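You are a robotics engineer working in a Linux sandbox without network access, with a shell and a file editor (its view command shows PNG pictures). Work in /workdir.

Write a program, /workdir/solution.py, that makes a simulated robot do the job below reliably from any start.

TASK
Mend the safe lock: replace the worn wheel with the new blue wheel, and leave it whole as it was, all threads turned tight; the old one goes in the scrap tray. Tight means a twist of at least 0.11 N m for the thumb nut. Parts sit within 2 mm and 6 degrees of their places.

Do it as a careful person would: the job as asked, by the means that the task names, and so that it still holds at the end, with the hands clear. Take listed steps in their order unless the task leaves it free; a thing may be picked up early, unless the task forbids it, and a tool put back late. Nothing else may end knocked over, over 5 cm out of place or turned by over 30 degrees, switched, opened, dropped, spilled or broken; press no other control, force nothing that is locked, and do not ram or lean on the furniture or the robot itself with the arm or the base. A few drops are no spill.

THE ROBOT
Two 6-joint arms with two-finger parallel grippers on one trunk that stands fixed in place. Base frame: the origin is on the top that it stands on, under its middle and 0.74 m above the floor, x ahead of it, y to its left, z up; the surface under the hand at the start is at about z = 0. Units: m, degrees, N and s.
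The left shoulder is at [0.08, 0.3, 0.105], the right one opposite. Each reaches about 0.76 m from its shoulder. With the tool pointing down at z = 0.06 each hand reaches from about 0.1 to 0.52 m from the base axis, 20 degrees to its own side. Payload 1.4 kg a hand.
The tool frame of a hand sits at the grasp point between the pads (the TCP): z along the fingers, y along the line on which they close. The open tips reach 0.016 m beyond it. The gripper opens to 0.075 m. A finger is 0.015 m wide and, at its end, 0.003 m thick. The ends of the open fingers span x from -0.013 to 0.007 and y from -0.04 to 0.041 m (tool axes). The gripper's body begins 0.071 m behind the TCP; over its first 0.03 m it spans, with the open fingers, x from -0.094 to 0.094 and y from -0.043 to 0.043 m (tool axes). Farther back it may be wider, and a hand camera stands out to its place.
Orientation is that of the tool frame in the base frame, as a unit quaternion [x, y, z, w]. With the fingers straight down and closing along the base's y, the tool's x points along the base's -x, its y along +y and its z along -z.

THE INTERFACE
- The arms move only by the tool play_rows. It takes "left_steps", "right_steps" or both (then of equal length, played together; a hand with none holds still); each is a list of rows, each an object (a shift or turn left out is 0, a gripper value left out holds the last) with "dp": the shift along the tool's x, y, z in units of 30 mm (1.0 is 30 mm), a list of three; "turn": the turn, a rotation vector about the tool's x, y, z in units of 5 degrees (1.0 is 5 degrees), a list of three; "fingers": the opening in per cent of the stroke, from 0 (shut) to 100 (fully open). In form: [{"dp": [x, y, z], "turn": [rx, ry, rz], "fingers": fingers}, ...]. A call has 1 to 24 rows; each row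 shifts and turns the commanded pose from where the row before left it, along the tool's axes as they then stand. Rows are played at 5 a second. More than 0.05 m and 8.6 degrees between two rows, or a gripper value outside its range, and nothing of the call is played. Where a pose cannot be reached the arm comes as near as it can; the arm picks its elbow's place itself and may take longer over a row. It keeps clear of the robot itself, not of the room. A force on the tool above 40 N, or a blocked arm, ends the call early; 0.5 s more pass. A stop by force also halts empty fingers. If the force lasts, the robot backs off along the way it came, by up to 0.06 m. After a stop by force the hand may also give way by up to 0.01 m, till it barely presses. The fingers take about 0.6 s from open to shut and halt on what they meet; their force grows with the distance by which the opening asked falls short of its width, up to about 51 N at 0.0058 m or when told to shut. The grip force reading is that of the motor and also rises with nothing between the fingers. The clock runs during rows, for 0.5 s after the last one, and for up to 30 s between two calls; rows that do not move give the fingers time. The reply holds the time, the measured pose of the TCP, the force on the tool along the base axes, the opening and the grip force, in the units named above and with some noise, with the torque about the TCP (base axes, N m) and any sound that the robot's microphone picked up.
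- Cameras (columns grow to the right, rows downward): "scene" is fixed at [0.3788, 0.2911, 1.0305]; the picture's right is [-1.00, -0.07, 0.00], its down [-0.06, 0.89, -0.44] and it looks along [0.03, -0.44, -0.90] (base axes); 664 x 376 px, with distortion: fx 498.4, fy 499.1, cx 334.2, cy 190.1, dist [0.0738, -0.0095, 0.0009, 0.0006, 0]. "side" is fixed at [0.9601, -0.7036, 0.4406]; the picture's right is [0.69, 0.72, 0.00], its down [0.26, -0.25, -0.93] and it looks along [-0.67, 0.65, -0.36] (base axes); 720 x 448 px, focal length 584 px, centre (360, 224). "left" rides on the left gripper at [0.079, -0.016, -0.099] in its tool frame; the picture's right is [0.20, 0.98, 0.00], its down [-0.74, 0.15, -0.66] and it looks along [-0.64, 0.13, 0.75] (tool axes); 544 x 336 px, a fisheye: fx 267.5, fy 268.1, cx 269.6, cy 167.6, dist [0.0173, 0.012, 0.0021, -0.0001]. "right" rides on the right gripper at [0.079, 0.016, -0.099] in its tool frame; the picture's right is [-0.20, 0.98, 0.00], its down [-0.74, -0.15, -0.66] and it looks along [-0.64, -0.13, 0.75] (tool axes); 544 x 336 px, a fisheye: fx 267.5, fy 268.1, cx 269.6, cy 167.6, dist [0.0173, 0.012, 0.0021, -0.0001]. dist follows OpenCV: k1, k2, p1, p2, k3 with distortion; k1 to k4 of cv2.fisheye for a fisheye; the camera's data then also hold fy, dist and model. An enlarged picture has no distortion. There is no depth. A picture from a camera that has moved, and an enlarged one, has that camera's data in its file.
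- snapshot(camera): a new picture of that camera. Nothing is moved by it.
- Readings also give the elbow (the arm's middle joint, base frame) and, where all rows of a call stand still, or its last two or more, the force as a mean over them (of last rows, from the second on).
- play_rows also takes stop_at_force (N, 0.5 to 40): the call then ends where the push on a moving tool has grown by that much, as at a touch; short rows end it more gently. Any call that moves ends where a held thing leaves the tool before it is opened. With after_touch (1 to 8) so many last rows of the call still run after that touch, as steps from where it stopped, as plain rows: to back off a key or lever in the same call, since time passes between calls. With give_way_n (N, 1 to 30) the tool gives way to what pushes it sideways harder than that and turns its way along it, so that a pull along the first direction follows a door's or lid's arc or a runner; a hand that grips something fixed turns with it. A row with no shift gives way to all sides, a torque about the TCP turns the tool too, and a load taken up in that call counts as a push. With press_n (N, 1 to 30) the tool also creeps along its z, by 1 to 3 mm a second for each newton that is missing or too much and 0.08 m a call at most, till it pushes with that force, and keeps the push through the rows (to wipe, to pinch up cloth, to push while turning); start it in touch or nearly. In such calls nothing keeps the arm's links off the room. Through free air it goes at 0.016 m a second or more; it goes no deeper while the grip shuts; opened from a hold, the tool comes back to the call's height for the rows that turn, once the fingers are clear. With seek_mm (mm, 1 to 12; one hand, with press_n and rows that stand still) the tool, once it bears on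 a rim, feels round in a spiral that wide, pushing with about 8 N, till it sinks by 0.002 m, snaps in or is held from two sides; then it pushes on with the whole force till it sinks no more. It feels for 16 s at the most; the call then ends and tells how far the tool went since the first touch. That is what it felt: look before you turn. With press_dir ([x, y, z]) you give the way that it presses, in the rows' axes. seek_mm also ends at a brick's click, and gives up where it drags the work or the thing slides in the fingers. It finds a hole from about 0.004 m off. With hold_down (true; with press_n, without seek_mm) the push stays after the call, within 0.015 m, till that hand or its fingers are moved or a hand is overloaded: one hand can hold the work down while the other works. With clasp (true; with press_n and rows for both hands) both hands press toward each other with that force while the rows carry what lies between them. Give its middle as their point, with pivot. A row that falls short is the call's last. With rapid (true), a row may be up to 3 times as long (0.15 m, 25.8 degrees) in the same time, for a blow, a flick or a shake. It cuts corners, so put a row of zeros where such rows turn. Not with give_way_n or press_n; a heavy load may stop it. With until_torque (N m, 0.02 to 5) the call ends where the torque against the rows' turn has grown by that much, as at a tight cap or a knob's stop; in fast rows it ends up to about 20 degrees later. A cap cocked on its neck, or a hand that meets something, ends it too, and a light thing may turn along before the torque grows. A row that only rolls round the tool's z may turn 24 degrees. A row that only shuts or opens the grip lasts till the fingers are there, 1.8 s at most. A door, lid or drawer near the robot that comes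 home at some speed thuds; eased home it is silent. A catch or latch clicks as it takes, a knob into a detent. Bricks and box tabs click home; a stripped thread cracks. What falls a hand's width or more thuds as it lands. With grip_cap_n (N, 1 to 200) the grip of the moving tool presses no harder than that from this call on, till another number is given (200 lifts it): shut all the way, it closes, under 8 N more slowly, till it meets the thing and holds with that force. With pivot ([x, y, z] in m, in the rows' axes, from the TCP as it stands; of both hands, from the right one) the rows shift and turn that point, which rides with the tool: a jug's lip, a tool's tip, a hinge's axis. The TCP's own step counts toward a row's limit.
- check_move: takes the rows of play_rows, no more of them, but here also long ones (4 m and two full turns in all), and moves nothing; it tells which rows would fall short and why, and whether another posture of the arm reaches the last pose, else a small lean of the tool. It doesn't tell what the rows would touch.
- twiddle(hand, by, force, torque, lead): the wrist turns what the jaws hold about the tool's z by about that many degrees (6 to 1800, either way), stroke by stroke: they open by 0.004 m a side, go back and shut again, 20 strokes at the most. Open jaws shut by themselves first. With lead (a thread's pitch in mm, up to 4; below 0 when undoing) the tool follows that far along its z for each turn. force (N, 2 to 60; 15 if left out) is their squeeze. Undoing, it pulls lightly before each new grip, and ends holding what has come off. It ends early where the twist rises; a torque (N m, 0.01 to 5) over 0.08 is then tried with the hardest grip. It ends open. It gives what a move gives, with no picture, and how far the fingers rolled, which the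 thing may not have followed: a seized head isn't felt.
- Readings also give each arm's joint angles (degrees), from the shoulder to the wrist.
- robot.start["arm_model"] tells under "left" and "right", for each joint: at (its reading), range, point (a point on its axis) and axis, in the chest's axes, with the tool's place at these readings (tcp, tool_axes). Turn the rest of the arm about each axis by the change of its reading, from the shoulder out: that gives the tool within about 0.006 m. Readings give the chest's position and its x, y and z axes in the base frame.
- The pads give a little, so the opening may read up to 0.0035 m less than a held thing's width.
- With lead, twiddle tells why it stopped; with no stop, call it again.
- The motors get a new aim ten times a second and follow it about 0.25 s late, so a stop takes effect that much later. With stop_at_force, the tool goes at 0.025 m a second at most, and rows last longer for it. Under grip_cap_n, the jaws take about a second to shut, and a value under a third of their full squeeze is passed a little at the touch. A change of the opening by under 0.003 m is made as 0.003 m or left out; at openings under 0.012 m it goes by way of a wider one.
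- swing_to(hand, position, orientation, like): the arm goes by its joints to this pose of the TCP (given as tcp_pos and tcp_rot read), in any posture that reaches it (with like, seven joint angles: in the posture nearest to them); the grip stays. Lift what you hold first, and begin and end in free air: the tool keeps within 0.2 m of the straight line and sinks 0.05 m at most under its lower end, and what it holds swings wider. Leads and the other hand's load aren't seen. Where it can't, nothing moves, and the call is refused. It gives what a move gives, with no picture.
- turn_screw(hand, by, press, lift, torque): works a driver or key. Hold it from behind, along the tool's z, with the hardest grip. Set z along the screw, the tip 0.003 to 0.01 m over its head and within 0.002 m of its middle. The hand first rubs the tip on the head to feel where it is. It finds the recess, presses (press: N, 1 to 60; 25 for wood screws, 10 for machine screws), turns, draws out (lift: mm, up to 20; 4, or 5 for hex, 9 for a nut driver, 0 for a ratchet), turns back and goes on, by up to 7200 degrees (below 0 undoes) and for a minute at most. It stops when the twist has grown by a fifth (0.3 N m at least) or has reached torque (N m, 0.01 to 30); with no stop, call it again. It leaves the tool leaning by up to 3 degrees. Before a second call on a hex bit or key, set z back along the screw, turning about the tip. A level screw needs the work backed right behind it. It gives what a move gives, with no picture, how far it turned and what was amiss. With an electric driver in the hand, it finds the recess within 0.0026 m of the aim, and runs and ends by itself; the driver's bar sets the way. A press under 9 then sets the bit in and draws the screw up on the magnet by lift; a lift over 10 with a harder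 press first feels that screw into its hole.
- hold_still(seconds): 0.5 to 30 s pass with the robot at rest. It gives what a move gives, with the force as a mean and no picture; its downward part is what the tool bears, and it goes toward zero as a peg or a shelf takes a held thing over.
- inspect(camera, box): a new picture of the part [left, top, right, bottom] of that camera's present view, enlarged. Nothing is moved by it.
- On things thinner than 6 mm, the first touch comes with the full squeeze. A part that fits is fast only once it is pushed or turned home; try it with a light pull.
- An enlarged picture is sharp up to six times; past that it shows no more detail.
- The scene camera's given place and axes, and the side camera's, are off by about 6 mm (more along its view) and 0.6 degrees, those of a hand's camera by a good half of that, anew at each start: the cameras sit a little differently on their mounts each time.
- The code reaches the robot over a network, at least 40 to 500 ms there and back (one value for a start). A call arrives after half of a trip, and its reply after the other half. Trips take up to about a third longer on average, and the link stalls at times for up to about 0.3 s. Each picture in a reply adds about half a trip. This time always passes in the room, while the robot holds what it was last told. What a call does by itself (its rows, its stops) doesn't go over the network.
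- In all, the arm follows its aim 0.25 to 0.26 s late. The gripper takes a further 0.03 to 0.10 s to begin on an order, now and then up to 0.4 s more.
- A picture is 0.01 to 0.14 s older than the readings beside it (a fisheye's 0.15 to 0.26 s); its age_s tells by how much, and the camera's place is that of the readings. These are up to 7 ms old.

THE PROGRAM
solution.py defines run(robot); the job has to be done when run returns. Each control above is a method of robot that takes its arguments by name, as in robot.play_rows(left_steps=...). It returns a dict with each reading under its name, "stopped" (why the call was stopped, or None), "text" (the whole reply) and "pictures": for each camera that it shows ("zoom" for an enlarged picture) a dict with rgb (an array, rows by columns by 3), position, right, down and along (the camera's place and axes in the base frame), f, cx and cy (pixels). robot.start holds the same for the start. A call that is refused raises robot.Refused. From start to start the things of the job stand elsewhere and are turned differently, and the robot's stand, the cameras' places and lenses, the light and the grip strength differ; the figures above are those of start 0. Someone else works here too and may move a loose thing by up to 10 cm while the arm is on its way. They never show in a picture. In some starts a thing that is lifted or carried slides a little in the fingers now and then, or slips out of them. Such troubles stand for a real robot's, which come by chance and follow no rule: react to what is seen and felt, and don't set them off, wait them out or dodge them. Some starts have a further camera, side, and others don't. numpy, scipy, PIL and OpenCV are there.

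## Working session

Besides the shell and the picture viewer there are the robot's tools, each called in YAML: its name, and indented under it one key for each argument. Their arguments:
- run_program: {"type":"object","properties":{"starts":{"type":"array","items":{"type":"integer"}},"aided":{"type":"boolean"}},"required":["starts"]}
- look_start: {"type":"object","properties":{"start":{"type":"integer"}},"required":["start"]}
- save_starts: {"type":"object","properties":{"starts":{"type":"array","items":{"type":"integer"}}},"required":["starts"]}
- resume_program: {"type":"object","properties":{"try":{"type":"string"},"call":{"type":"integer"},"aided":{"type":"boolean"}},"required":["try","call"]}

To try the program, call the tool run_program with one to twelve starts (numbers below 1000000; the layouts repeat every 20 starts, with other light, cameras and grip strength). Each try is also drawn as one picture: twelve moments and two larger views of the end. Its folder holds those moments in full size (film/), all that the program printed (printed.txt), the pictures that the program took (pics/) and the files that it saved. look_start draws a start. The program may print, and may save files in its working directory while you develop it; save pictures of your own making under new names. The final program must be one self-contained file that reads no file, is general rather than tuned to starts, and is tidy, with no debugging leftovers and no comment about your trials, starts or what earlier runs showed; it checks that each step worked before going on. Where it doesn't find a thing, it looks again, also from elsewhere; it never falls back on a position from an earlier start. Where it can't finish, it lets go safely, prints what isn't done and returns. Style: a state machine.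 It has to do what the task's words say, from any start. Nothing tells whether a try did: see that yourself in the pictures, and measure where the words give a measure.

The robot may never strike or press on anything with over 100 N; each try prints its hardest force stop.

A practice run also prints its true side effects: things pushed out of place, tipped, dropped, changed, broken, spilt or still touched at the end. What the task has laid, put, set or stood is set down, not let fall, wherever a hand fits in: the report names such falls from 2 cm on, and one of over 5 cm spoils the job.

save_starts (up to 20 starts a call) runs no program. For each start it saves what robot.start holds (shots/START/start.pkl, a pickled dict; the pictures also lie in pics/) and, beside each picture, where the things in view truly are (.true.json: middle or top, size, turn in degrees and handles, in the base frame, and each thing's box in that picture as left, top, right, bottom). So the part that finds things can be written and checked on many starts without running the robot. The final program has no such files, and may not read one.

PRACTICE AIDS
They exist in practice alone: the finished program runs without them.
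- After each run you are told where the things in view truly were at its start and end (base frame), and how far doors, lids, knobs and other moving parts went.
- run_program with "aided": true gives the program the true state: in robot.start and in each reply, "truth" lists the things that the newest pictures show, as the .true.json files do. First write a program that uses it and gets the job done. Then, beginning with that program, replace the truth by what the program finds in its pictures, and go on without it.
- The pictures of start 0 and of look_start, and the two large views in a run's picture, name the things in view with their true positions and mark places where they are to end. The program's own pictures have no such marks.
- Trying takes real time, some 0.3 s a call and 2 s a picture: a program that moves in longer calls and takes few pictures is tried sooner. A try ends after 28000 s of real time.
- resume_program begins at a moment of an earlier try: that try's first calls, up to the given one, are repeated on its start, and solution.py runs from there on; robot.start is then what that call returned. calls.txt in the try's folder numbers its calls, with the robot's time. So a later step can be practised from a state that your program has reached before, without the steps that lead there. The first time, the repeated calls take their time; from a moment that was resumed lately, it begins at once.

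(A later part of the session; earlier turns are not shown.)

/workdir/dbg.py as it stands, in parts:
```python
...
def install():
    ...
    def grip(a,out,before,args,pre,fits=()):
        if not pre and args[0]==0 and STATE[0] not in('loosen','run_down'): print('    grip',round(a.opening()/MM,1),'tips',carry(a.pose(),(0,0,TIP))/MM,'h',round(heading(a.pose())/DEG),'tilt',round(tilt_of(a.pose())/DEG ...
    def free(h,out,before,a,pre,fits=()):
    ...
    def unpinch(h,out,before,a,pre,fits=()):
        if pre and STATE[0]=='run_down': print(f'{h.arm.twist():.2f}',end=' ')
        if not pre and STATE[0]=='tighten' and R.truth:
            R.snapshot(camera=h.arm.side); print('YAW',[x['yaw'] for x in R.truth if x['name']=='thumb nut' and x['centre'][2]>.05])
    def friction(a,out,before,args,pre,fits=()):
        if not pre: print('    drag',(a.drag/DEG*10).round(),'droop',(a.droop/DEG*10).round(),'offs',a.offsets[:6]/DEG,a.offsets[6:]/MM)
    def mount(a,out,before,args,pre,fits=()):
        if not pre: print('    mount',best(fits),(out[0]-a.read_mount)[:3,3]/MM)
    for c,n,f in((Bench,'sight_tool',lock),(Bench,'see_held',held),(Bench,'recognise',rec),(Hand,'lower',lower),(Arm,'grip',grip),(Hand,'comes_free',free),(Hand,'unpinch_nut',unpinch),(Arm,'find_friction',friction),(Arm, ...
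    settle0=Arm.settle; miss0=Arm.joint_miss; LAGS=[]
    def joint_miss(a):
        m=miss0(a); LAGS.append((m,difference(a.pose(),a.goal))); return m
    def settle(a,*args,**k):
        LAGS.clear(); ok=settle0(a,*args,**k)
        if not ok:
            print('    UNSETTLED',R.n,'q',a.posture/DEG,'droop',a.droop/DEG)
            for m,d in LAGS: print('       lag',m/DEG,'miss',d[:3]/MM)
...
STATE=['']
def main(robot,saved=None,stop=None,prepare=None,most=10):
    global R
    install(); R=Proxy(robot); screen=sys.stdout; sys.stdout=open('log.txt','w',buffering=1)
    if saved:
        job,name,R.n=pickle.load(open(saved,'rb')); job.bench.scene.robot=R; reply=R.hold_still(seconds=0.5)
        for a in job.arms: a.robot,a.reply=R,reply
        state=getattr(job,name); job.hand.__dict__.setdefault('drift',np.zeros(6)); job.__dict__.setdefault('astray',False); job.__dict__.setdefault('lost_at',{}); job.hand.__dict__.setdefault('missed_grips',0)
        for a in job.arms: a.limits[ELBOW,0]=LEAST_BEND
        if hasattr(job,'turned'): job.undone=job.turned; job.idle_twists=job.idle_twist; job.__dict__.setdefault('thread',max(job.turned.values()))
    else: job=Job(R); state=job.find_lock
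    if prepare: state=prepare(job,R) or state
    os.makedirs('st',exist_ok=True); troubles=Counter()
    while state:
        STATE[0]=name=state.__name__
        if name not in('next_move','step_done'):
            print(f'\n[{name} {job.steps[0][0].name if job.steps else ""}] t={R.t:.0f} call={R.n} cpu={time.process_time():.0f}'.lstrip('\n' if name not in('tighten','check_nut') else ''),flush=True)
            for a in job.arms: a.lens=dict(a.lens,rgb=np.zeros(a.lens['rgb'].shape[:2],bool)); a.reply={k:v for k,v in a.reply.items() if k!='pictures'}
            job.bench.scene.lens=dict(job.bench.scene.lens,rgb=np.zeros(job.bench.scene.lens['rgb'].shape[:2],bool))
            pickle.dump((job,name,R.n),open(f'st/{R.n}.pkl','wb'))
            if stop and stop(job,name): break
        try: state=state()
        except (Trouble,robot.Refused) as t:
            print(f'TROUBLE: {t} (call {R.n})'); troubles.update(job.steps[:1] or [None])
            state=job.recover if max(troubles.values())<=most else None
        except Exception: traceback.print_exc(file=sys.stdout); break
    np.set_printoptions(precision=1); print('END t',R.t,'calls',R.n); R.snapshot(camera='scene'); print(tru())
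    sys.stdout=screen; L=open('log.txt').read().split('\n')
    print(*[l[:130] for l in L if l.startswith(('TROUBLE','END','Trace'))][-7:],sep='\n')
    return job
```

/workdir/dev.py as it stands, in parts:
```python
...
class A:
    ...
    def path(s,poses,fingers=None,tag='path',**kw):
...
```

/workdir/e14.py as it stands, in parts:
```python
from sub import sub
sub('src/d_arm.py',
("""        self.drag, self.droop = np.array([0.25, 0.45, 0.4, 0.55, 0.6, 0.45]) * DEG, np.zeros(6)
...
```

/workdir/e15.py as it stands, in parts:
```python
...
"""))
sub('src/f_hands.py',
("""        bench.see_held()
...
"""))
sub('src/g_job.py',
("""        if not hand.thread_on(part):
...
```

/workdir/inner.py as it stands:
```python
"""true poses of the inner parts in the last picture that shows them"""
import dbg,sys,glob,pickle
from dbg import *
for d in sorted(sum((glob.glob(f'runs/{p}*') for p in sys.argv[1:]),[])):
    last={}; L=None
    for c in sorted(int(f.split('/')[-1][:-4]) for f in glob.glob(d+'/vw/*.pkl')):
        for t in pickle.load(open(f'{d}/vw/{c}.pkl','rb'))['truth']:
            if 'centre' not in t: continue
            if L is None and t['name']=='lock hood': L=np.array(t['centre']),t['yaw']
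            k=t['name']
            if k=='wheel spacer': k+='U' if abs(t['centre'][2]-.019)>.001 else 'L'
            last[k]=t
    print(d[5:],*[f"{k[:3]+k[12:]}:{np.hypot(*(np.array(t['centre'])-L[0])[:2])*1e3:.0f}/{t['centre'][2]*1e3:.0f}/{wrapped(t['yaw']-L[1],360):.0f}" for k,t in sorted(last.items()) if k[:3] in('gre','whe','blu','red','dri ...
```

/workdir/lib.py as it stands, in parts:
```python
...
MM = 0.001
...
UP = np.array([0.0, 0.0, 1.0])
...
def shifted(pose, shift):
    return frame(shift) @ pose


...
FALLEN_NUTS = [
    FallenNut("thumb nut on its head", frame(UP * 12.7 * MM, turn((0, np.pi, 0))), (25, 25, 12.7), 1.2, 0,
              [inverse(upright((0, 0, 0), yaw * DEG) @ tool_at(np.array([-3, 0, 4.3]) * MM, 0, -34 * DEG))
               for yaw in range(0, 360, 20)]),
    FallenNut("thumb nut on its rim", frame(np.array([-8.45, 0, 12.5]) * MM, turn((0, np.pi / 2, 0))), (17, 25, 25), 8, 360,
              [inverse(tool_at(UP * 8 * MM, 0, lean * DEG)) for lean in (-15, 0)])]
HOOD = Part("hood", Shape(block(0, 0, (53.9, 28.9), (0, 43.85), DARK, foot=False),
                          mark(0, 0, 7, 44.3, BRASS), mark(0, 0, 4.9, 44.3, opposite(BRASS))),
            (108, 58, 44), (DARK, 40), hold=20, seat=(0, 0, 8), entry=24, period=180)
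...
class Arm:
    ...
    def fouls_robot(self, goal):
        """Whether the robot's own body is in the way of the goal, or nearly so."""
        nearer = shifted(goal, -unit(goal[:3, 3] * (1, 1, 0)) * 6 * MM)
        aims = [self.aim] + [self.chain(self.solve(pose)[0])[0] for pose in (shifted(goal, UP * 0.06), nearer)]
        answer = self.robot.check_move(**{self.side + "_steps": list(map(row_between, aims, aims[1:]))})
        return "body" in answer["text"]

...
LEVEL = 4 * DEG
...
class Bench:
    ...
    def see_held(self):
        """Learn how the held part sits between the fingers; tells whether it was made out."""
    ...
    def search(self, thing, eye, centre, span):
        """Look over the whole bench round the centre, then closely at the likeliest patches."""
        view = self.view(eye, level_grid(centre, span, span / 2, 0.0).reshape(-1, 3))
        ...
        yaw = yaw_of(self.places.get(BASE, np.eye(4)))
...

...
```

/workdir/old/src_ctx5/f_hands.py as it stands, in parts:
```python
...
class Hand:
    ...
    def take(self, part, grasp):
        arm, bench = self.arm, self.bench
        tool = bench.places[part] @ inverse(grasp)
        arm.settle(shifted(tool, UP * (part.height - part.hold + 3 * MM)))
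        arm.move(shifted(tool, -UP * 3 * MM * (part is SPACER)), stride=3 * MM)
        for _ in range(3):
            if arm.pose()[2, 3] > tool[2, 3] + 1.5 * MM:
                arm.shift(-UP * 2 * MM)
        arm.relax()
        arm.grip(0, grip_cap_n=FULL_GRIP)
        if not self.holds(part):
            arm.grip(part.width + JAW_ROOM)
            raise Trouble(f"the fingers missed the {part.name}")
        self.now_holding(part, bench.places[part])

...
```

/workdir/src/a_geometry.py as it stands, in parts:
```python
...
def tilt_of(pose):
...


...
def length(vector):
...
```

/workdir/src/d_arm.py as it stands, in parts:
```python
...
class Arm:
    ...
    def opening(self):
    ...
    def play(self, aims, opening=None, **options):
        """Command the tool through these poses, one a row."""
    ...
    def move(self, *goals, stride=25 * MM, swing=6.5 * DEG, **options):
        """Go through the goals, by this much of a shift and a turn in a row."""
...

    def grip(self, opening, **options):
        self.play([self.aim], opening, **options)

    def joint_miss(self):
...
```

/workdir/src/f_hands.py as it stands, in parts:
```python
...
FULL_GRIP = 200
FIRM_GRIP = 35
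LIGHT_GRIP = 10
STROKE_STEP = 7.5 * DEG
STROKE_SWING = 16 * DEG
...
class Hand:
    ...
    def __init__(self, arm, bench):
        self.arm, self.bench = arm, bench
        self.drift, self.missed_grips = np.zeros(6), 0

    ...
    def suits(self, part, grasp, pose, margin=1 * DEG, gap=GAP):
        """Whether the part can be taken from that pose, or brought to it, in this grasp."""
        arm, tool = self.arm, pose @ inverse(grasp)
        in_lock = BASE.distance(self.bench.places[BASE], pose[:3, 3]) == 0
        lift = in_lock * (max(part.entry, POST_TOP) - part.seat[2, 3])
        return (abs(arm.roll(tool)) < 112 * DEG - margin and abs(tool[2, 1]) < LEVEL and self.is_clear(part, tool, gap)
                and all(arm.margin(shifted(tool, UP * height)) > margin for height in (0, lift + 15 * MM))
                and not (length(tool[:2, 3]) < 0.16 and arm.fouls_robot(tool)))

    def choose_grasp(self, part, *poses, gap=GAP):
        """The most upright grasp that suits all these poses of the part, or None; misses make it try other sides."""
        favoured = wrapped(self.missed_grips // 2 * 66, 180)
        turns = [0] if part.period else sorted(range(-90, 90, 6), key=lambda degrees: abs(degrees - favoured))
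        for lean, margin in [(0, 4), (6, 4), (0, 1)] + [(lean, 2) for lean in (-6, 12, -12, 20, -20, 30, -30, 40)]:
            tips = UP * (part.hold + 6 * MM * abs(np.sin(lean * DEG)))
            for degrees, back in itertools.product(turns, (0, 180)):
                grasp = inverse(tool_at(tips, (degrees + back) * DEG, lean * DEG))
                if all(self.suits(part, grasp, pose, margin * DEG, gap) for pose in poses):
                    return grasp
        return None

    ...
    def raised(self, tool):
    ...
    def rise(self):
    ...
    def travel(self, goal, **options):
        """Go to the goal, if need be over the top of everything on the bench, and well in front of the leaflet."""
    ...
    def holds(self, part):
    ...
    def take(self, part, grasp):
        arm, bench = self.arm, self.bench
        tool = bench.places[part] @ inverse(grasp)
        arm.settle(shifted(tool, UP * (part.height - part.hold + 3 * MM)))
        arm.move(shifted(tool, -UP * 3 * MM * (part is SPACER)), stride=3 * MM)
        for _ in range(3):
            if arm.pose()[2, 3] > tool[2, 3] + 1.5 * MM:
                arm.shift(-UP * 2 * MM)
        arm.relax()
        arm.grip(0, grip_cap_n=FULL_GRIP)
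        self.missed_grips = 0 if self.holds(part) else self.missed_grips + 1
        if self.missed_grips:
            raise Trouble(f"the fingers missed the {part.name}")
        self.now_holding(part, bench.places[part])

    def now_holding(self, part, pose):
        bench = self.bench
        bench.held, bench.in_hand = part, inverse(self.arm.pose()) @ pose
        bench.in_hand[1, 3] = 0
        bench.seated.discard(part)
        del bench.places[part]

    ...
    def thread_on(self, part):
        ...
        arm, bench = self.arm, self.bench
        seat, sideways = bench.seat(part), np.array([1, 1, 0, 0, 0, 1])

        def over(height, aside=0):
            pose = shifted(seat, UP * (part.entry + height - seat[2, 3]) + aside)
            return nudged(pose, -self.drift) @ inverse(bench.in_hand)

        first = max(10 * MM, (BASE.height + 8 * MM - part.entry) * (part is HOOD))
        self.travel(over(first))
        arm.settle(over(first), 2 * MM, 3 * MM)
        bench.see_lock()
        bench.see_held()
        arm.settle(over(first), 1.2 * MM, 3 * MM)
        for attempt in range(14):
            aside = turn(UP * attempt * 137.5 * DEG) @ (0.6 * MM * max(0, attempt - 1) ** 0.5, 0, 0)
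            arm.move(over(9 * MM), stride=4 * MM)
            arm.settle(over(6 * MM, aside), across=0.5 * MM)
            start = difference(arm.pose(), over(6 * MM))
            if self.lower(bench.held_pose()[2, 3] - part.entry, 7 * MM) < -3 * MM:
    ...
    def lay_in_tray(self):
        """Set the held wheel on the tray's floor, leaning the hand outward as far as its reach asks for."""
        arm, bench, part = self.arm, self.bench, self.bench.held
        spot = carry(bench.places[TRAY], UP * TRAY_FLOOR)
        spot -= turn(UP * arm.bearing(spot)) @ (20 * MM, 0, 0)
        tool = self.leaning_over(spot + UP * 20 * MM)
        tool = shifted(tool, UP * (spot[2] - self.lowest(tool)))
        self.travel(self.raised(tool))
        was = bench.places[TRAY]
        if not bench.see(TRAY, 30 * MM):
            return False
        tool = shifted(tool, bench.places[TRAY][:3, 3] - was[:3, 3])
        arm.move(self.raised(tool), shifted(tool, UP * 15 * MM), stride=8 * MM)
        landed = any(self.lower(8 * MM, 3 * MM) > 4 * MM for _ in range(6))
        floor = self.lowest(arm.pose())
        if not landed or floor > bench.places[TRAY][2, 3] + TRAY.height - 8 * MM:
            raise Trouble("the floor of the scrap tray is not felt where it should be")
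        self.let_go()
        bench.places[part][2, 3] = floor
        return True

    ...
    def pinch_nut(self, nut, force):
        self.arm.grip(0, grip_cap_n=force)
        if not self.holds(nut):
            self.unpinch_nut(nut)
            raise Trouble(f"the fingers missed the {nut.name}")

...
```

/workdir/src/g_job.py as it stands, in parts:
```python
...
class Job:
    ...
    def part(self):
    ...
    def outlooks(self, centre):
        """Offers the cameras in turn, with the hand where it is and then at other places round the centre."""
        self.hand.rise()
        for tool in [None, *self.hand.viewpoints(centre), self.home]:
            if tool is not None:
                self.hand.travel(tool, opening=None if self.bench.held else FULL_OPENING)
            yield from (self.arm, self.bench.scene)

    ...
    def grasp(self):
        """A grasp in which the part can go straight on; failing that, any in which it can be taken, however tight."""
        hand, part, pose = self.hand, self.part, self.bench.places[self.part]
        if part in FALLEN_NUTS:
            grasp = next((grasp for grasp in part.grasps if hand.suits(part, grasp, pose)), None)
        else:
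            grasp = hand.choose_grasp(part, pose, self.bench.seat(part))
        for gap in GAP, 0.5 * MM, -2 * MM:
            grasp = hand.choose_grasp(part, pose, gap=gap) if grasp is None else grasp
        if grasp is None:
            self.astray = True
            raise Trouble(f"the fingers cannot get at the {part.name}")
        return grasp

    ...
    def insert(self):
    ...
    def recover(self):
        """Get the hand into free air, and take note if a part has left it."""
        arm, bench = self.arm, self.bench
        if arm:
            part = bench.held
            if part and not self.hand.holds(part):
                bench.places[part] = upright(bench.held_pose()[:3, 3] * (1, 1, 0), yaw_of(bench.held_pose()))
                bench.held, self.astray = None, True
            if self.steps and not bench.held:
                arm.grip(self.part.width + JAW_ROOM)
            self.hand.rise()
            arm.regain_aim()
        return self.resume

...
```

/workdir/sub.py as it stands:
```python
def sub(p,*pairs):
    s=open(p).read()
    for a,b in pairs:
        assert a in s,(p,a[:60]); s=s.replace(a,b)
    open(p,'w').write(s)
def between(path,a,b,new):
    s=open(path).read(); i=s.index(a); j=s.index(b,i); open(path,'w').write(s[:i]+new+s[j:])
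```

```bash
cd /workdir; grep "SLIP" runs/052*/log.txt | cut -c15-; grep -h TROUBLE runs/052*/log.txt | cut -c1-60 | sed 's/[0-9]\+/N/g' | sort | uniq -c; grep -h "    grip" runs/052_start226/log.txt | head -2;  grep -h "^    held" runs/052*/log.txt | python3 -c "
import sys,re,numpy as np
d=np.array([re.search(r'\[(.*?)\]',l)[1].split() for l in sys.stdin],float); print(len(d),np.percentile(abs(d),[50,90,99,100],axis=0).round(1))"
```

```text
205/log.txt:SLIP 14 z 71 from 1 tilt 0 -> (0, 6, 0.004)
220/log.txt:SLIP 14 z 44 from 90 tilt 0 -> (0, 2, 0.004)
221/log.txt:SLIP 14 z 81 from 0 tilt 0 -> (0, 9, 0.004)
226/log.txt:SLIP 14 z 46 from 3 tilt 0 -> (0, 6, 0.004)
226/log.txt:SLIP 14 z 55 from 3 tilt 0 -> (0, 9, 0.004)
227/log.txt:SLIP 14 z 46 from 2 tilt 0 -> (0, 2, 0.004)
236/log.txt:SLIP 14 z 83 from 2 tilt 0 -> (180, 11, 0.004)
236/log.txt:SLIP 14 z 36 from 2 tilt 180 -> (180, 5, 0.004)
80/log.txt:SLIP 14 z 75 from 1 tilt 0 -> (0, 10, 0.004)
      2 TROUBLE: the arm ended N mm from its aim: stopped in row N
      6 TROUBLE: the arm ended N mm from its aim: stopped in row N 
      1 TROUBLE: the arm ended N mm from its aim: stopped in row N (
      9 TROUBLE: the blue wheel lay elsewhere than expected (call N
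      1 TROUBLE: the fingers missed the blue wheel (call N)
    grip 45.2 tips [ 95.1 -43.9  14.9] h 1 tilt 0 F [-0.2, 0.5, -0.1]
    grip 45.2 tips [315.1 -90.7   1.2] h 0 tilt 0 F [0.7, 0.8, 0.6]
226 [[0.1 0.  0.2 0.1 0.1 0. ]
 [1.  0.1 0.6 0.3 0.3 0.5]
 [1.9 0.2 1.8 0.5 0.8 3.6]
 [2.3 0.2 4.8 0.5 1.2 9. ]]
```

```bash
cd /workdir; python3 - <<'E'
import glob,re,numpy as np
for f in sorted(glob.glob('runs/052*/log.txt')):
    L=open(f).read().split('\n')
    for i,l in enumerate(L):
        if l.startswith('    held'):
            d=np.array(re.search(r'\[(.*?)\]',l)[1].split(),float)
            if abs(d[5])>1.5 or abs(d[:3]).max()>2.5: print(f[14:17],re.sub(' +',' ',l),'|',re.sub(' +',' ',L[i-1])[:70])
        if 'fingers missed' in l: print(f[14:17],*[re.sub(' +',' ',x)[:170] for x in L[i-6:i+5]],sep='\n   ')
E
```

```text
102  held 0.97/152 n9.0 [ 0.1 -0. 1.6 0. 0.1 -9. ] #143 | [lay_aside blue wheel] t=207 call=137 cpu=51
205  held 0.98/151 n5.5 [ 0.1 -0. 1.1 -0. 0.1 -5.5] #122 | [lay_aside blue wheel] t=192 call=116 cpu=49
205  held 0.97/151 n-4.0 [ 0. -0.1 1.8 0.1 0. 4. ] #335 | [lay_aside blue wheel] t=560 call=329 cpu=143
221  held 0.97/152 n2.0 [ 0.1 -0. 1.1 -0. 0.1 -2. ] #196 | [lay_aside blue wheel] t=296 call=190 cpu=82
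226  held 0.97/151 n-2.0 [ 0. 0. 1.4 -0. -0.1 2. ] #1127 | [lay_aside blue wheel] t=590 call=1121 cpu=146
227  held 0.92/141 n2.5 [ 1.7 0.1 0.5 0. -0. -2.5] #141 |  grip 45.4 tips [208.7 82.6 3.5] h -90 tilt 0 F [0.8, 0.2, -0.9]
236
   [approach blue wheel] t=49 call=33 cpu=9
    see blue whee Arm True 0.95/165 n0.5 [526.8 388. 12.2] y-134.0 t0 d [ 4. -2.1 0.2] <blue w [530. 389. 16.] y-135.0 t0> #38
   [pick blue wheel] t=58 call=38 cpu=12
    see blue whee Arm True 0.97/169 n0.0 [526.6 388.3 12.5] y-134.0 t0 d [-0.1 0.3 0.3] <blue w [530. 389. 16.] y-135.0 t0> #41
   TAKE 14
    grip 0.0 tips [530.5 387. 20.7] h 82 tilt 1 F [3.7, 1.0, 3.1]
   TROUBLE: the fingers missed the blue wheel (call 47)
   [recover blue wheel] t=82 call=47 cpu=16
   [approach blue wheel] t=87 call=50 cpu=16
    see blue whee Arm True 0.97/168 n9.0 [526.2 384.9 12.6] y-125.0 t0 d [-0.4 -3.4 0.1] <blue w [529. 389. 16.] y-126.0 t0> #52
   [pick blue wheel] t=91 call=52 cpu=20
236  held 0.88/138 n1.0 [ 0.6 0.1 4.5 0.1 0.2 -1. ] #220 |  grip 44.9 tips [326. 253.6 1.1] h 45 tilt 0 F [0.8, 0.1, 0.2]
236  held 0.89/140 n1.5 [ 0.5 0.1 4.8 0.2 0.5 -1.5] #407 |  grip 44.9 tips [413.9 336.3 1.3] h 46 tilt 0 F [-0.5, -0.5, -0.8]
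```

```bash
cd /workdir; cp old/wrapper.py solution.py; cat > e16.py <<'E'
from sub import sub
sub('src/f_hands.py',
("""FIRM_GRIP = 35
""","""FIRM_GRIP = 35
CARRYING_GRIP = 14
"""),
("""        arm.grip(0, grip_cap_n=FULL_GRIP)
        self.missed_grips""","""        arm.squeeze(FULL_GRIP if part in (HOOD, *FALLEN_NUTS) else CARRYING_GRIP)
        self.missed_grips"""),
("""        self.travel(over(first))
""","""        self.travel(over(first))
        arm.squeeze(FULL_GRIP)
"""),
("""        arm.move(self.raised(tool), shifted(tool, UP * 15 * MM), stride=8 * MM)
""","""        arm.move(self.raised(tool), shifted(tool, UP * 15 * MM), stride=8 * MM)
        arm.squeeze(FULL_GRIP)
"""),
("""        self.arm.grip(0, grip_cap_n=force)
""","""        self.arm.squeeze(force)
"""))
sub('src/g_job.py',
("""                hand.rise()
                self.bench.see_held()
""","""                arm.squeeze(CARRYING_GRIP)
                hand.rise()
                self.bench.see_held()
"""))
sub('src/d_arm.py',
("""    def grip(self, opening, **options):
        self.play([self.aim], opening, **options)
""","""    def open_to(self, opening):
        self.play([self.aim], opening)

    def squeeze(self, force):
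        self.play([self.aim], 0, grip_cap_n=force)
"""))
E
python3 e16.py; sed -i 's/arm\.grip(/arm.open_to(/' src/*.py; grep -n "grip(" src/*.py; ./build.sh; python3 - <<'E'
from sub import sub
sub('dbg.py',("if not pre and args[0]==0 and STATE[0] not in('loosen','run_down'): print('    grip',round(a.opening()/MM,1),","if not pre and (STATE[0] not in('loosen','run_down') or args[0]==CARRYING_GRIP): print('    grip',a.reply[a.side+'_grip_force'],round(a.opening()/MM,1),"),("(Arm,'grip',grip)","(Arm,'squeeze',grip)"))
E
cat st.py
```

```text
"""per-run statistics from the logs"""
import sys,glob,re,numpy as np
hold={'outer':4,'bolt-':4,'hood':20,'drive':2.2,'red w':1.5,'space':.5,'worn ':1.5,'blue ':1.5}
for pat in sys.argv[1:]:
  for f in sorted(glob.glob(f'runs/{pat}*/log.txt')):
    L=open(f).read().split('\n'); deep=[]; pecks=[]; low=[]; state=''; tight=[]
    for l in L:
        if l.startswith('['):
            state=l[1:l.index(']')]
            if state.startswith('insert'): pecks.append(0)
        m=re.match(r'\s+see (.{4,9}?) Arm True ([\d.]+)/(\d+).*?\[([^\]]*)\]',l)
        if m:
            z=float(m[4].split()[2]); name=m[1][:5]
            if float(m[2])<.72: low.append(f'{name}:{m[2]}')
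        m=re.match(r'\s+(lock|held) ([\d.]+)/(\d+)',l)
        if m and float(m[2])<.72: low.append(f'{m[1]}:{m[2]}/{m[3]}')
        m=re.match(r'\s+grip ([\d.]+) tips \[([^\]]*)\]',l)
        if m and state.startswith('pick'): deep.append(round(float(m[2].split()[2])-z-hold.get(name,0)))
        if 'lower drift' in l: pecks[-1]+=1
        m=re.search(r'turned with ([\d.]+)',l)
        if m: tight.append(m[1])
    print(f.split('/')[1],'high',''.join(f'{d:2d}' for d in deep),'| pecks',*pecks,'| tight',*tight,'| low',*low[:7],len(low))
```

run_program:
  starts: [246,255,260,227,221,241,243,244]
  aided: true

```text
start 246: the program ran to its end; ended at 1564 s after 962 calls; force stops 0; side effects: none; picture: runs/053_start246/film.png
truly, at the start (base frame, m): blue wheel middle [0.1, -0.05, 0.016], turned 0.0 degrees; lock hood middle [0.32, 0.0, 0.03], turned 0.0 degrees; thumb nut middle [0.278, 0.0, 0.058], turned 0.0 degrees; thumb nut middle [0.362, 0.0, 0.058], turned 0.0 degrees; scrap top [0.62, -0.03, 0.004], turned 0.0 degrees; leaflet middle [0.434, 0.201, 0.133], turned 14.0 degrees; scrap tray middle [0.62, -0.03, 0.015], turned 0.0 degrees
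truly, at the end (base frame, m): blue wheel middle [0.32, 0.0, 0.025], turned 0.0 degrees; lock hood middle [0.321, 0.0, 0.03], turned 0.0 degrees; thumb nut middle [0.278, 0.0, 0.058], turned 47.0 degrees; thumb nut middle [0.362, 0.0, 0.058], turned 58.0 degrees; worn wheel middle [0.603, -0.041, 0.008], turned 27.0 degrees; scrap top [0.62, -0.03, 0.004], turned 0.0 degrees; leaflet middle [0.434, 0.201, 0.133], turned 14.0 degrees; scrap tray middle [0.62, -0.03, 0.015], turned 0.0 degrees
TROUBLE: the fingers missed the outer thumb nut (call 606)
TROUBLE: the outer thumb nut lay elsewhere than expected (call 614)
END t 1563.1 calls 961

start 255: the program ran to its end; ended at 1483 s after 948 calls; force stops 0; side effects: none; picture: runs/053_start255/film.png
truly, at the start (base frame, m): blue wheel middle [0.53, 0.389, 0.016], turned -135.0 degrees; lock hood middle [0.41, 0.198, 0.03], turned -135.0 degrees; thumb nut middle [0.44, 0.228, 0.058], turned -135.0 degrees; thumb nut middle [0.38, 0.168, 0.058], turned -135.0 degrees; scrap top [0.177, 0.007, 0.004], turned -135.0 degrees; relocker box middle [0.311, -0.41, 0.035], turned -135.0 degrees; leaflet middle [0.626, 0.041, 0.133], turned -155.0 degrees; scrap tray middle [0.177, 0.007, 0.015], turned -135.0 degrees
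truly, at the end (base frame, m): blue wheel middle [0.41, 0.198, 0.025], turned -135.0 degrees; lock hood middle [0.41, 0.199, 0.03], turned -135.0 degrees; thumb nut middle [0.44, 0.228, 0.058], turned -84.0 degrees; thumb nut middle [0.38, 0.168, 0.058], turned -82.0 degrees; worn wheel middle [0.169, 0.024, 0.008], turned 114.0 degrees; scrap top [0.177, 0.007, 0.004], turned -135.0 degrees; relocker box middle [0.311, -0.41, 0.035], turned -135.0 degrees; scrap tray middle [0.177, 0.007, 0.015], turned -135.0 degrees; leaflet middle [0.626, 0.041, 0.133], turned -155.0 degrees
END t 1482.7 calls 947

start 260: the program ran to its end; ended at 1628 s after 992 calls; force stops 0; side effects: none; picture: runs/053_start260/film.png
truly, at the start (base frame, m): blue wheel middle [0.15, -0.1, 0.016], turned 0.0 degrees; lock hood middle [0.37, -0.05, 0.03], turned 0.0 degrees; thumb nut middle [0.328, -0.05, 0.058], turned 0.0 degrees; thumb nut middle [0.412, -0.05, 0.058], turned 0.0 degrees; scrap top [0.67, -0.08, 0.004], turned 0.0 degrees; leaflet middle [0.374, 0.134, 0.133], turned -8.0 degrees; scrap tray middle [0.67, -0.08, 0.015], turned 0.0 degrees
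truly, at the end (base frame, m): blue wheel middle [0.37, -0.05, 0.025], turned 1.0 degrees; lock hood middle [0.371, -0.05, 0.03], turned 0.0 degrees; thumb nut middle [0.328, -0.05, 0.058], turned 51.0 degrees; thumb nut middle [0.412, -0.05, 0.058], turned 54.0 degrees; worn wheel middle [0.658, -0.086, 0.008], turned 20.0 degrees; scrap top [0.67, -0.08, 0.004], turned 0.0 degrees; leaflet middle [0.374, 0.134, 0.133], turned -8.0 degrees
TROUBLE: the hood lay elsewhere than expected (call 571)
END t 1627.6 calls 991

start 227: the program ran to its end; ended at 1536 s after 995 calls; force stops 0; side effects: none; picture: runs/053_start227/film.png
truly, at the start (base frame, m): blue wheel middle [0.25, 0.3, 0.016], turned -90.0 degrees; lock hood middle [0.3, 0.08, 0.03], turned -90.0 degrees; thumb nut middle [0.3, 0.122, 0.058], turned -90.0 degrees; thumb nut middle [0.3, 0.038, 0.058], turned -90.0 degrees; scrap top [0.27, -0.22, 0.004], turned -90.0 degrees; scrap tray middle [0.27, -0.22, 0.015], turned -90.0 degrees; leaflet middle [0.568, 0.126, 0.133], turned -74.0 degrees; relocker box middle [0.66, -0.42, 0.035], turned -90.0 degrees; dial ring box middle [0.66, 0.56, 0.055], turned -89.0 degrees
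truly, at the end (base frame, m): blue wheel middle [0.3, 0.08, 0.025], turned -89.0 degrees; lock hood middle [0.3, 0.08, 0.03], turned -90.0 degrees; thumb nut middle [0.3, 0.122, 0.058], turned -43.0 degrees; thumb nut middle [0.3, 0.038, 0.058], turned -41.0 degrees; worn wheel middle [0.262, -0.207, 0.008], turned -68.0 degrees; scrap top [0.27, -0.22, 0.004], turned -90.0 degrees; scrap tray middle [0.27, -0.22, 0.015], turned -90.0 degrees; leaflet middle [0.568, 0.126, 0.133], turned -74.0 degrees; relocker box middle [0.66, -0.42, 0.035], turned -90.0 degrees
END t 1535.8 calls 994

start 221: the program ran to its end; ended at 1419 s after 983 calls; force stops 0; side effects: none; picture: runs/053_start221/film.png
truly, at the start (base frame, m): blue wheel middle [0.25, 0.3, 0.016], turned -90.0 degrees; lock hood middle [0.3, 0.08, 0.03], turned -90.0 degrees; thumb nut middle [0.3, 0.122, 0.058], turned -90.0 degrees; thumb nut middle [0.3, 0.038, 0.058], turned -90.0 degrees; scrap top [0.27, -0.22, 0.004], turned -90.0 degrees; scrap tray middle [0.27, -0.22, 0.015], turned -90.0 degrees; leaflet middle [0.554, -0.043, 0.133], turned -80.0 degrees; relocker box middle [0.66, -0.42, 0.035], turned -90.0 degrees; dial ring box middle [0.66, 0.56, 0.055], turned -89.0 degrees
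truly, at the end (base frame, m): blue wheel middle [0.3, 0.08, 0.025], turned -90.0 degrees; lock hood middle [0.301, 0.08, 0.03], turned -90.0 degrees; thumb nut middle [0.3, 0.122, 0.058], turned -39.0 degrees; thumb nut middle [0.3, 0.038, 0.058], turned -37.0 degrees; worn wheel middle [0.263, -0.203, 0.008], turned -68.0 degrees; scrap top [0.27, -0.22, 0.004], turned -90.0 degrees; scrap tray middle [0.27, -0.22, 0.015], turned -90.0 degrees; leaflet middle [0.554, -0.043, 0.133], turned -80.0 degrees; relocker box middle [0.66, -0.42, 0.035], turned -90.0 degrees
TROUBLE: the arm ended 7 mm from its aim: stopped in row 2 (left hand): the held thing left the tool; the commanded pose is now th
TROUBLE: the outer thumb nut lay elsewhere than expected (call 151)
END t 1418.7 calls 982

start 241: the program ran to its end; ended at 1491 s after 970 calls; force stops 0; side effects: none; picture: runs/053_start241/film.png
truly, at the start (base frame, m): blue wheel middle [0.25, 0.3, 0.016], turned -90.0 degrees; lock hood middle [0.3, 0.08, 0.03], turned -90.0 degrees; thumb nut middle [0.3, 0.122, 0.058], turned -90.0 degrees; thumb nut middle [0.3, 0.038, 0.058], turned -90.0 degrees; scrap top [0.27, -0.22, 0.004], turned -90.0 degrees; scrap tray middle [0.27, -0.22, 0.015], turned -90.0 degrees; leaflet middle [0.554, -0.043, 0.133], turned -80.0 degrees; relocker box middle [0.66, -0.42, 0.035], turned -90.0 degrees; dial ring box middle [0.66, 0.56, 0.055], turned -89.0 degrees
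truly, at the end (base frame, m): blue wheel middle [0.3, 0.08, 0.025], turned -90.0 degrees; lock hood middle [0.3, 0.08, 0.03], turned -90.0 degrees; thumb nut middle [0.3, 0.122, 0.058], turned -45.0 degrees; thumb nut middle [0.3, 0.038, 0.058], turned -50.0 degrees; worn wheel middle [0.264, -0.203, 0.008], turned -69.0 degrees; scrap top [0.27, -0.22, 0.004], turned -90.0 degrees; scrap tray middle [0.27, -0.22, 0.015], turned -90.0 degrees; leaflet middle [0.554, -0.043, 0.133], turned -80.0 degrees; relocker box middle [0.66, -0.42, 0.035], turned -90.0 degrees
END t 1490.3 calls 969

start 243: the program ran to its end; ended at 1585 s after 971 calls; force stops 0; side effects: none; picture: runs/053_start243/film.png
truly, at the start (base frame, m): blue wheel middle [0.25, 0.3, 0.016], turned -90.0 degrees; lock hood middle [0.3, 0.08, 0.03], turned -90.0 degrees; thumb nut middle [0.3, 0.122, 0.058], turned -90.0 degrees; thumb nut middle [0.3, 0.038, 0.058], turned -90.0 degrees; scrap top [0.27, -0.22, 0.004], turned -90.0 degrees; scrap tray middle [0.27, -0.22, 0.015], turned -90.0 degrees; leaflet middle [0.581, 0.097, 0.133], turned -89.0 degrees; relocker box middle [0.66, -0.42, 0.035], turned -90.0 degrees; dial ring box middle [0.66, 0.56, 0.055], turned -89.0 degrees
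truly, at the end (base frame, m): blue wheel middle [0.3, 0.08, 0.025], turned -89.0 degrees; lock hood middle [0.3, 0.081, 0.03], turned -90.0 degrees; thumb nut middle [0.3, 0.122, 0.058], turned -41.0 degrees; thumb nut middle [0.3, 0.038, 0.058], turned -44.0 degrees; worn wheel middle [0.266, -0.206, 0.008], turned -68.0 degrees; scrap top [0.27, -0.22, 0.004], turned -90.0 degrees; scrap tray middle [0.27, -0.22, 0.015], turned -90.0 degrees; relocker box middle [0.66, -0.42, 0.035], turned -90.0 degrees; leaflet middle [0.581, 0.097, 0.133], turned -89.0 degrees
END t 1584.9 calls 970

start 244: the program ran to its end; ended at 1451 s after 860 calls; force stops 0; side effects: none; picture: runs/053_start244/film.png
truly, at the start (base frame, m): blue wheel middle [0.25, 0.3, 0.016], turned -90.0 degrees; lock hood middle [0.3, 0.08, 0.03], turned -90.0 degrees; thumb nut middle [0.3, 0.122, 0.058], turned -90.0 degrees; thumb nut middle [0.3, 0.038, 0.058], turned -90.0 degrees; scrap top [0.27, -0.22, 0.004], turned -90.0 degrees; leaflet middle [0.504, 0.157, 0.133], turned -85.0 degrees; scrap tray middle [0.27, -0.22, 0.015], turned -90.0 degrees; relocker box middle [0.66, -0.42, 0.035], turned -90.0 degrees; dial ring box middle [0.66, 0.56, 0.055], turned -89.0 degrees
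truly, at the end (base frame, m): 
TROUBLE: the arm ended 39 mm from its aim: it could not follow (call 829)
TROUBLE: the arm ended 38 mm from its aim: it could not follow (call 835)
TROUBLE: the arm ended 42 mm from its aim: it could not follow (call 841)
TROUBLE: the arm ended 32 mm from its aim: it could not follow (call 847)
TROUBLE: the arm ended 29 mm from its aim: it could not follow (call 853)
TROUBLE: the arm ended 43 mm from its aim: it could not follow (call 859)
END t 1450.1 calls 859
```

```bash
cd /workdir; grep -n "TROUBLE" runs/053_start244/log.txt | cut -c1-100 | head -7; n=$(grep -n TROUBLE runs/053_start244/log.txt | head -1 | cut -d: -f1); sed -n "$((n-22)),$((n+14))p" runs/053_start244/log.txt | sed 's/ <.*> #/ #/; s/  */ /g; s/\[ /[/g; s/ \]/]/g' | cut -c1-170; ls runs/053_start244/film
```

```text
213:TROUBLE: the arm ended 14 mm from its aim: stopped in row 9 (left hand): the held thing left the
217:TROUBLE: the thumb nut on its head lay elsewhere than expected (call 796)
223:TROUBLE: the arm ended 40 mm from its aim: it could not follow (call 805)
229:TROUBLE: the arm ended 29 mm from its aim: it could not follow (call 811)
235:TROUBLE: the arm ended 41 mm from its aim: it could not follow (call 817)
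241:TROUBLE: the arm ended 26 mm from its aim: it could not follow (call 823)
247:TROUBLE: the arm ended 39 mm from its aim: it could not follow (call 829)
 lock 0.97/287 [-0.1 -0.3 -0.1 -0.2 0.2 -0.] held-seat [-0.4 -0.7 23.2 -0.2 0.3 -0.1] #652
 held 1.00/92 [-0.9 0. 0.9 0.1 -2. -0.] #653
 lower drift [-0.6 1.7 0.] [5.1 7.] short -6.1 at [292.4 105.2 58.9] F [0.0, -0.4, 0.4]
[start_thread outer thumb nut] t=1105 call=661 cpu=45
 lower [1.9 3.] short -0.1 at [292.8 105.2 56.9] F [0.1, -0.4, 4.7]
[run_down outer thumb nut] t=1113 call=666 cpu=45
 lock 0.80/401x7 [-0.5 0.9 1.3 -0.1 0.5 -0.1] #673
0.02 0.05 0.00 0.05 0.01 0.04 0.08 0.04 0.06 0.03 0.05 0.06 0.07 
[tighten outer thumb nut] t=1307 call=757 cpu=47
 grip 31.5 23.7 tips [292.1 105.7 57.7] h -2 tilt 0 F [1.7, -2.1, 3.8]
0.24,0.24,0.09,0.12,0.35,0.22,0.14,0.08,0.22,0.25,YAW [-21.0]
outer thumb nut: turned with 0.14 N m in the mean, 0.30 N m at the most

[check_nut outer thumb nut] t=1330 call=773 cpu=47
 lock 0.92/392 [1.7 -0.2 -1.6 0.1 -0.4 0.3] #775
 see outer thu Arm True 0.91/124x8 [292.5 106.4 51.7] y-89.9 t0 d [0.1 -0.1 -0.3] #776
outer thumb nut: fitted
[approach bolt-side thumb nut] t=1333 call=776 cpu=49
 see bolt-side Arm True 0.88/120x8 [184.6 70.3 1.] y-119.8 t0 d [2.5 0.6 0.6] #781
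[pick bolt-side thumb nut] t=1341 call=781 cpu=50
 see bolt-side Arm True 0.88/120x8 [184.5 71. 1.3] y-119.8 t0 d [-0.1 0.8 0.3] #784
 grip 14.2 24.4 tips [185.4 72.1 6.1] h -120 tilt 0 F [0.1, -1.0, 0.8]
TROUBLE: the arm ended 14 mm from its aim: stopped in row 9 (left hand): the held thing left the tool; the commanded pose is now the measured one (call 790)
[recover bolt-side thumb nut] t=1361 call=790 cpu=51
[find_part bolt-side thumb nut] t=1364 call=793 cpu=51
 see nut head Arm True 0.85/150x8 [155.8 89.8 0.8] y0.0 t0 d [-0.3 -0.4 -1.2] #796
TROUBLE: the thumb nut on its head lay elsewhere than expected (call 796)
[recover thumb nut on its head] t=1365 call=796 cpu=57
[approach thumb nut on its head] t=1375 call=799 cpu=57
 see nut head Arm True 0.89/143x8 [154.9 88.3 1.7] y0.0 t0 d [-0.9 -1.5 0.8] #804
[pick thumb nut on its head] t=1381 call=804 cpu=58
 ! 805 {'left hand out of reach, approached as far as the arm can': "row 2 (row 2: the arm would meet the robot's body; short by 0.008 m and 0.0 degrees)"}
TROUBLE: the arm ended 40 mm from its aim: it could not follow (call 805)
[recover thumb nut on its head] t=1384 call=805 cpu=58
[approach thumb nut on its head] t=1387 call=808 cpu=58
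 see nut head Arm True 0.88/140x8 [155.2 88.8 2.3] y0.0 t0 d [0.3 0.5 0.7] #810
[pick thumb nut on its head] t=1388 call=810 cpu=59
00_0s.png
01_52s.png
02_99s.png
03_145s.png
04_231s.png
05_359s.png
06_558s.png
07_726s.png
08_895s.png
09_1046s.png
10_1288s.png
11_1451s.png
```

```bash
cd /workdir; grep -n -A3 "def tilt_of" src/a_geometry.py; cat > e17.py <<'E'
from sub import sub
sub('src/f_hands.py',
("self.drift, self.missed_grips = np.zeros(6), 0","self.drift, self.setbacks = np.zeros(6), 0"),
("and not (length(tool[:2, 3]) < 0.16 and arm.fouls_robot(tool)))","and not ((length(tool[:2, 3]) < 0.16 or tilt_of(tool) > 2 * LEVEL) and arm.fouls_robot(tool)))"),
("or None; misses make it try other sides.","or None; setbacks make it try other sides."),
("self.missed_grips // 2 * 66","self.setbacks // 2 * 66"),
("""        self.missed_grips = 0 if self.holds(part) else self.missed_grips + 1
        if self.missed_grips:
""","""        if not self.holds(part):
"""),
("""        bench.in_hand[1, 3] = 0
""","""        bench.in_hand[1, 3] = self.setbacks = 0
"""))
sub('src/f_hands.py',("""        bench.in_hand[1, 3] = self.setbacks = 0
""","""        bench.in_hand[1, 3] = 0
        self.setbacks = 0
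"""))
sub('src/g_job.py',
("""            grasp = next((grasp for grasp in part.grasps if hand.suits(part, grasp, pose)), None)
""","""            suitable = (grasp for grasp in part.grasps if hand.suits(part, grasp, pose))
            grasp = next(itertools.islice(suitable, hand.setbacks // 2 * 3, None), None)
"""),
("""            part = bench.held
            if part and not""","""            part = bench.held
            self.hand.setbacks += part is None
            if part and not"""))
sub('dbg.py',("setdefault('missed_grips',0)","setdefault('setbacks',0)"))
sub('st.py',(r"grip ([\d.]+) tips",r"grip [\d.]+ ([\d.]+) tips"))
E
python3 e17.py; ./build.sh; python3 st.py 053 | cut -c1-200; python3 inner.py 053; grep -h "    grip" runs/053_start241/log.txt | awk '{printf "%s ",$2}'; cat > solution.py <<'E'
import sys; sys.path.insert(0,'/workdir'); import dbg
def run(robot): dbg.main(robot,saved='/workdir/runs/053_start244/st/799.pkl')
E
sed -n 797,801p runs/053_start244/calls.txt
```

```text
75:def tilt_of(pose):
76-    return np.arccos(min(1.0, abs(pose[2, 2])))
77-
78-
053_start221 high  0 1 1 0 0 0 0 0 0 0 0 1 | pecks 1 1 1 1 1 2 1 | tight 0.18 0.17 0.16 0.15 | low 0
053_start227 high -1 1-1 1 1 2 1 0 0 1 0 1 | pecks 2 1 2 1 1 1 2 | tight 0.24 0.22 0.24 0.19 | low held:0.57/61 lock:0.71/360 2
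053_start241 high  1 3-1 0 0-1 0 2 1 1 1 1 | pecks 1 1 1 1 2 2 1 | tight 0.26 0.23 0.20 0.22 | low scrap:0.71 1
053_start243 high  0 0 0 0 1 0 0 2 1-1 0 1 | pecks 2 1 1 1 2 2 1 | tight 0.16 0.15 0.13 0.13 | low scrap:0.70 1
053_start244 high  1 0 1 0 1 1 0 1 0 0 0 1 | pecks 2 1 1 1 1 1 | tight 0.14 | low held:0.69/50 1
053_start246 high  2 2 1 1 2 1 1 1 0-1 1 1 2 | pecks 1 1 1 1 1 1 2 | tight 0.16 0.19 0.11 0.16 | low held:0.62/45 1
053_start255 high  2 0 1 0 0-3 1 1 1 0 0 0 | pecks 1 1 1 1 1 1 1 | tight 0.18 0.15 0.17 0.18 | low 0
053_start260 high  1 1 0 0 0 0 0 1 2-1 0 1 | pecks 1 1 1 1 1 1 2 | tight 0.17 0.17 0.18 0.21 | low 0
053_start221 blu:0/25/0 dri:0/44/0 gre:0/14/0 loc:1/30/0 red:0/37/0 wheL:0/19/0 wheU:0/31/0
053_start227 blu:0/25/1 dri:1/44/0 gre:0/14/0 loc:0/30/0 red:0/37/0 wheL:0/19/0 wheU:0/31/1
053_start241 blu:0/25/0 dri:1/44/0 gre:0/14/0 loc:0/30/0 red:0/37/0 wheL:0/19/0 wheU:0/31/0
053_start243 blu:0/25/1 dri:0/44/1 gre:0/14/0 loc:1/30/0 red:0/37/0 wheL:0/19/0 wheU:0/31/0
053_start244 blu:0/25/2 dri:0/44/0 gre:0/14/0 loc:0/30/0 red:0/37/0 wheL:0/19/0 wheU:0/31/2
053_start246 blu:0/25/0 dri:0/44/0 gre:0/14/0 loc:1/30/0 red:0/37/0 wheL:0/19/0 wheU:1/31/1
053_start255 blu:0/25/0 dri:0/44/0 gre:0/14/0 loc:1/30/0 red:0/37/0 wheL:0/19/0 wheU:0/31/0
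053_start260 blu:0/25/1 dri:1/44/0 gre:0/14/0 loc:1/30/0 red:0/37/0 wheL:0/19/0 wheU:0/31/2
14.2 14.0 57.0 14.8 14.6 14.0 15.6 54.6 15.7 55.8 14.6 57.0 15.5 55.8 14.3 56.0 56.6 57.2 15.2 55.6 32.5 13.8 53.7 33.1 33.2 32.1 797 1372.9 s play_rows
798 1374.0 s play_rows
799 1375.0 s swing_to
800 1376.1 s play_rows
801 1377.1 s swing_to
```

```bash
cd /workdir; for f in runs/05[03]*/log.txt; do echo "$(echo $f | cut -c6-17) $(grep -o 'YAW.*' $f | sed 's/YAW //; s/\.0//g' | tr '\n' ' ')"; done
```

```text
050_start221 [-22] [-22, 138] [-37, 138] [-37, 137] 
050_start223 [-28] [-28, -39] [-42, -39] [-42, -41] 
050_start226 [103] [103, 55] [49, 55] [49, 48] 
050_start227 [-26] [-26, -38] [-42, -38] [-42, -41] 
050_start229 [-31] [-31, -43] [-44, -43] [-44, -44] 
050_start232 [13] [13, 1] [-1, 1] [-1, -1] 
050_start235 [-58] [-58, -43] [-78, -43] [-78, -44] 
050_start240 [65] [65, 50] [49, 50] [49, 49] 
053_start221 [-25] [-24, -36] [-39, -36] [-39, -37] 
053_start227 [-26] [-26, -40] [-43, -40] [-43, -41] 
053_start241 [-30] [-30, -49] [-45, -49] [-45, -50] 
053_start243 [-28] [-28, -43] [-41, -43] [-41, -44] 
053_start244 [-21] 
053_start246 [109] [109, 59] [47, 59] [47, 58] 
053_start255 [-67] [-67, -81] [-84, -81] [-84, -82] 
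053_start260 [110] [110, 58] [55, 58] [51, 58] [51, 54] 
```

resume_program:
  try: "053_start244"
  call: 799
  aided: true

```text
start 244: the program ran to its end; ended at 1898 s after 313 calls; force stops 0; side effects: none; picture: runs/054_start244/film.png
truly, at the start (base frame, m): blue wheel middle [0.25, 0.3, 0.016], turned -90.0 degrees; lock hood middle [0.3, 0.08, 0.03], turned -90.0 degrees; thumb nut middle [0.3, 0.122, 0.058], turned -90.0 degrees; thumb nut middle [0.3, 0.038, 0.058], turned -90.0 degrees; scrap top [0.27, -0.22, 0.004], turned -90.0 degrees; leaflet middle [0.504, 0.157, 0.133], turned -85.0 degrees; scrap tray middle [0.27, -0.22, 0.015], turned -90.0 degrees; relocker box middle [0.66, -0.42, 0.035], turned -90.0 degrees; dial ring box middle [0.66, 0.56, 0.055], turned -89.0 degrees
truly, at the end (base frame, m): blue wheel middle [0.3, 0.08, 0.025], turned -88.0 degrees; lock hood middle [0.3, 0.08, 0.03], turned -90.0 degrees; thumb nut middle [0.3, 0.122, 0.058], turned -36.0 degrees; thumb nut middle [0.3, 0.038, 0.058], turned 106.0 degrees; worn wheel middle [0.263, -0.208, 0.008], turned -69.0 degrees; scrap top [0.27, -0.22, 0.004], turned -90.0 degrees; leaflet middle [0.504, 0.157, 0.133], turned -85.0 degrees; scrap tray middle [0.27, -0.22, 0.015], turned -90.0 degrees; relocker box middle [0.66, -0.42, 0.035], turned -90.0 degrees
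TROUBLE: the thumb nut on its rim lay elsewhere than expected (call 842)
TROUBLE: the arm ended 47 mm from its aim: stopped in row 5 (left hand): the held thing left the tool; the commanded pose is now t
TROUBLE: the thumb nut on its rim lay elsewhere than expected (call 866)
TROUBLE: the bolt-side thumb nut lay elsewhere than expected (call 904)
END t 1897.6 calls 1111
```

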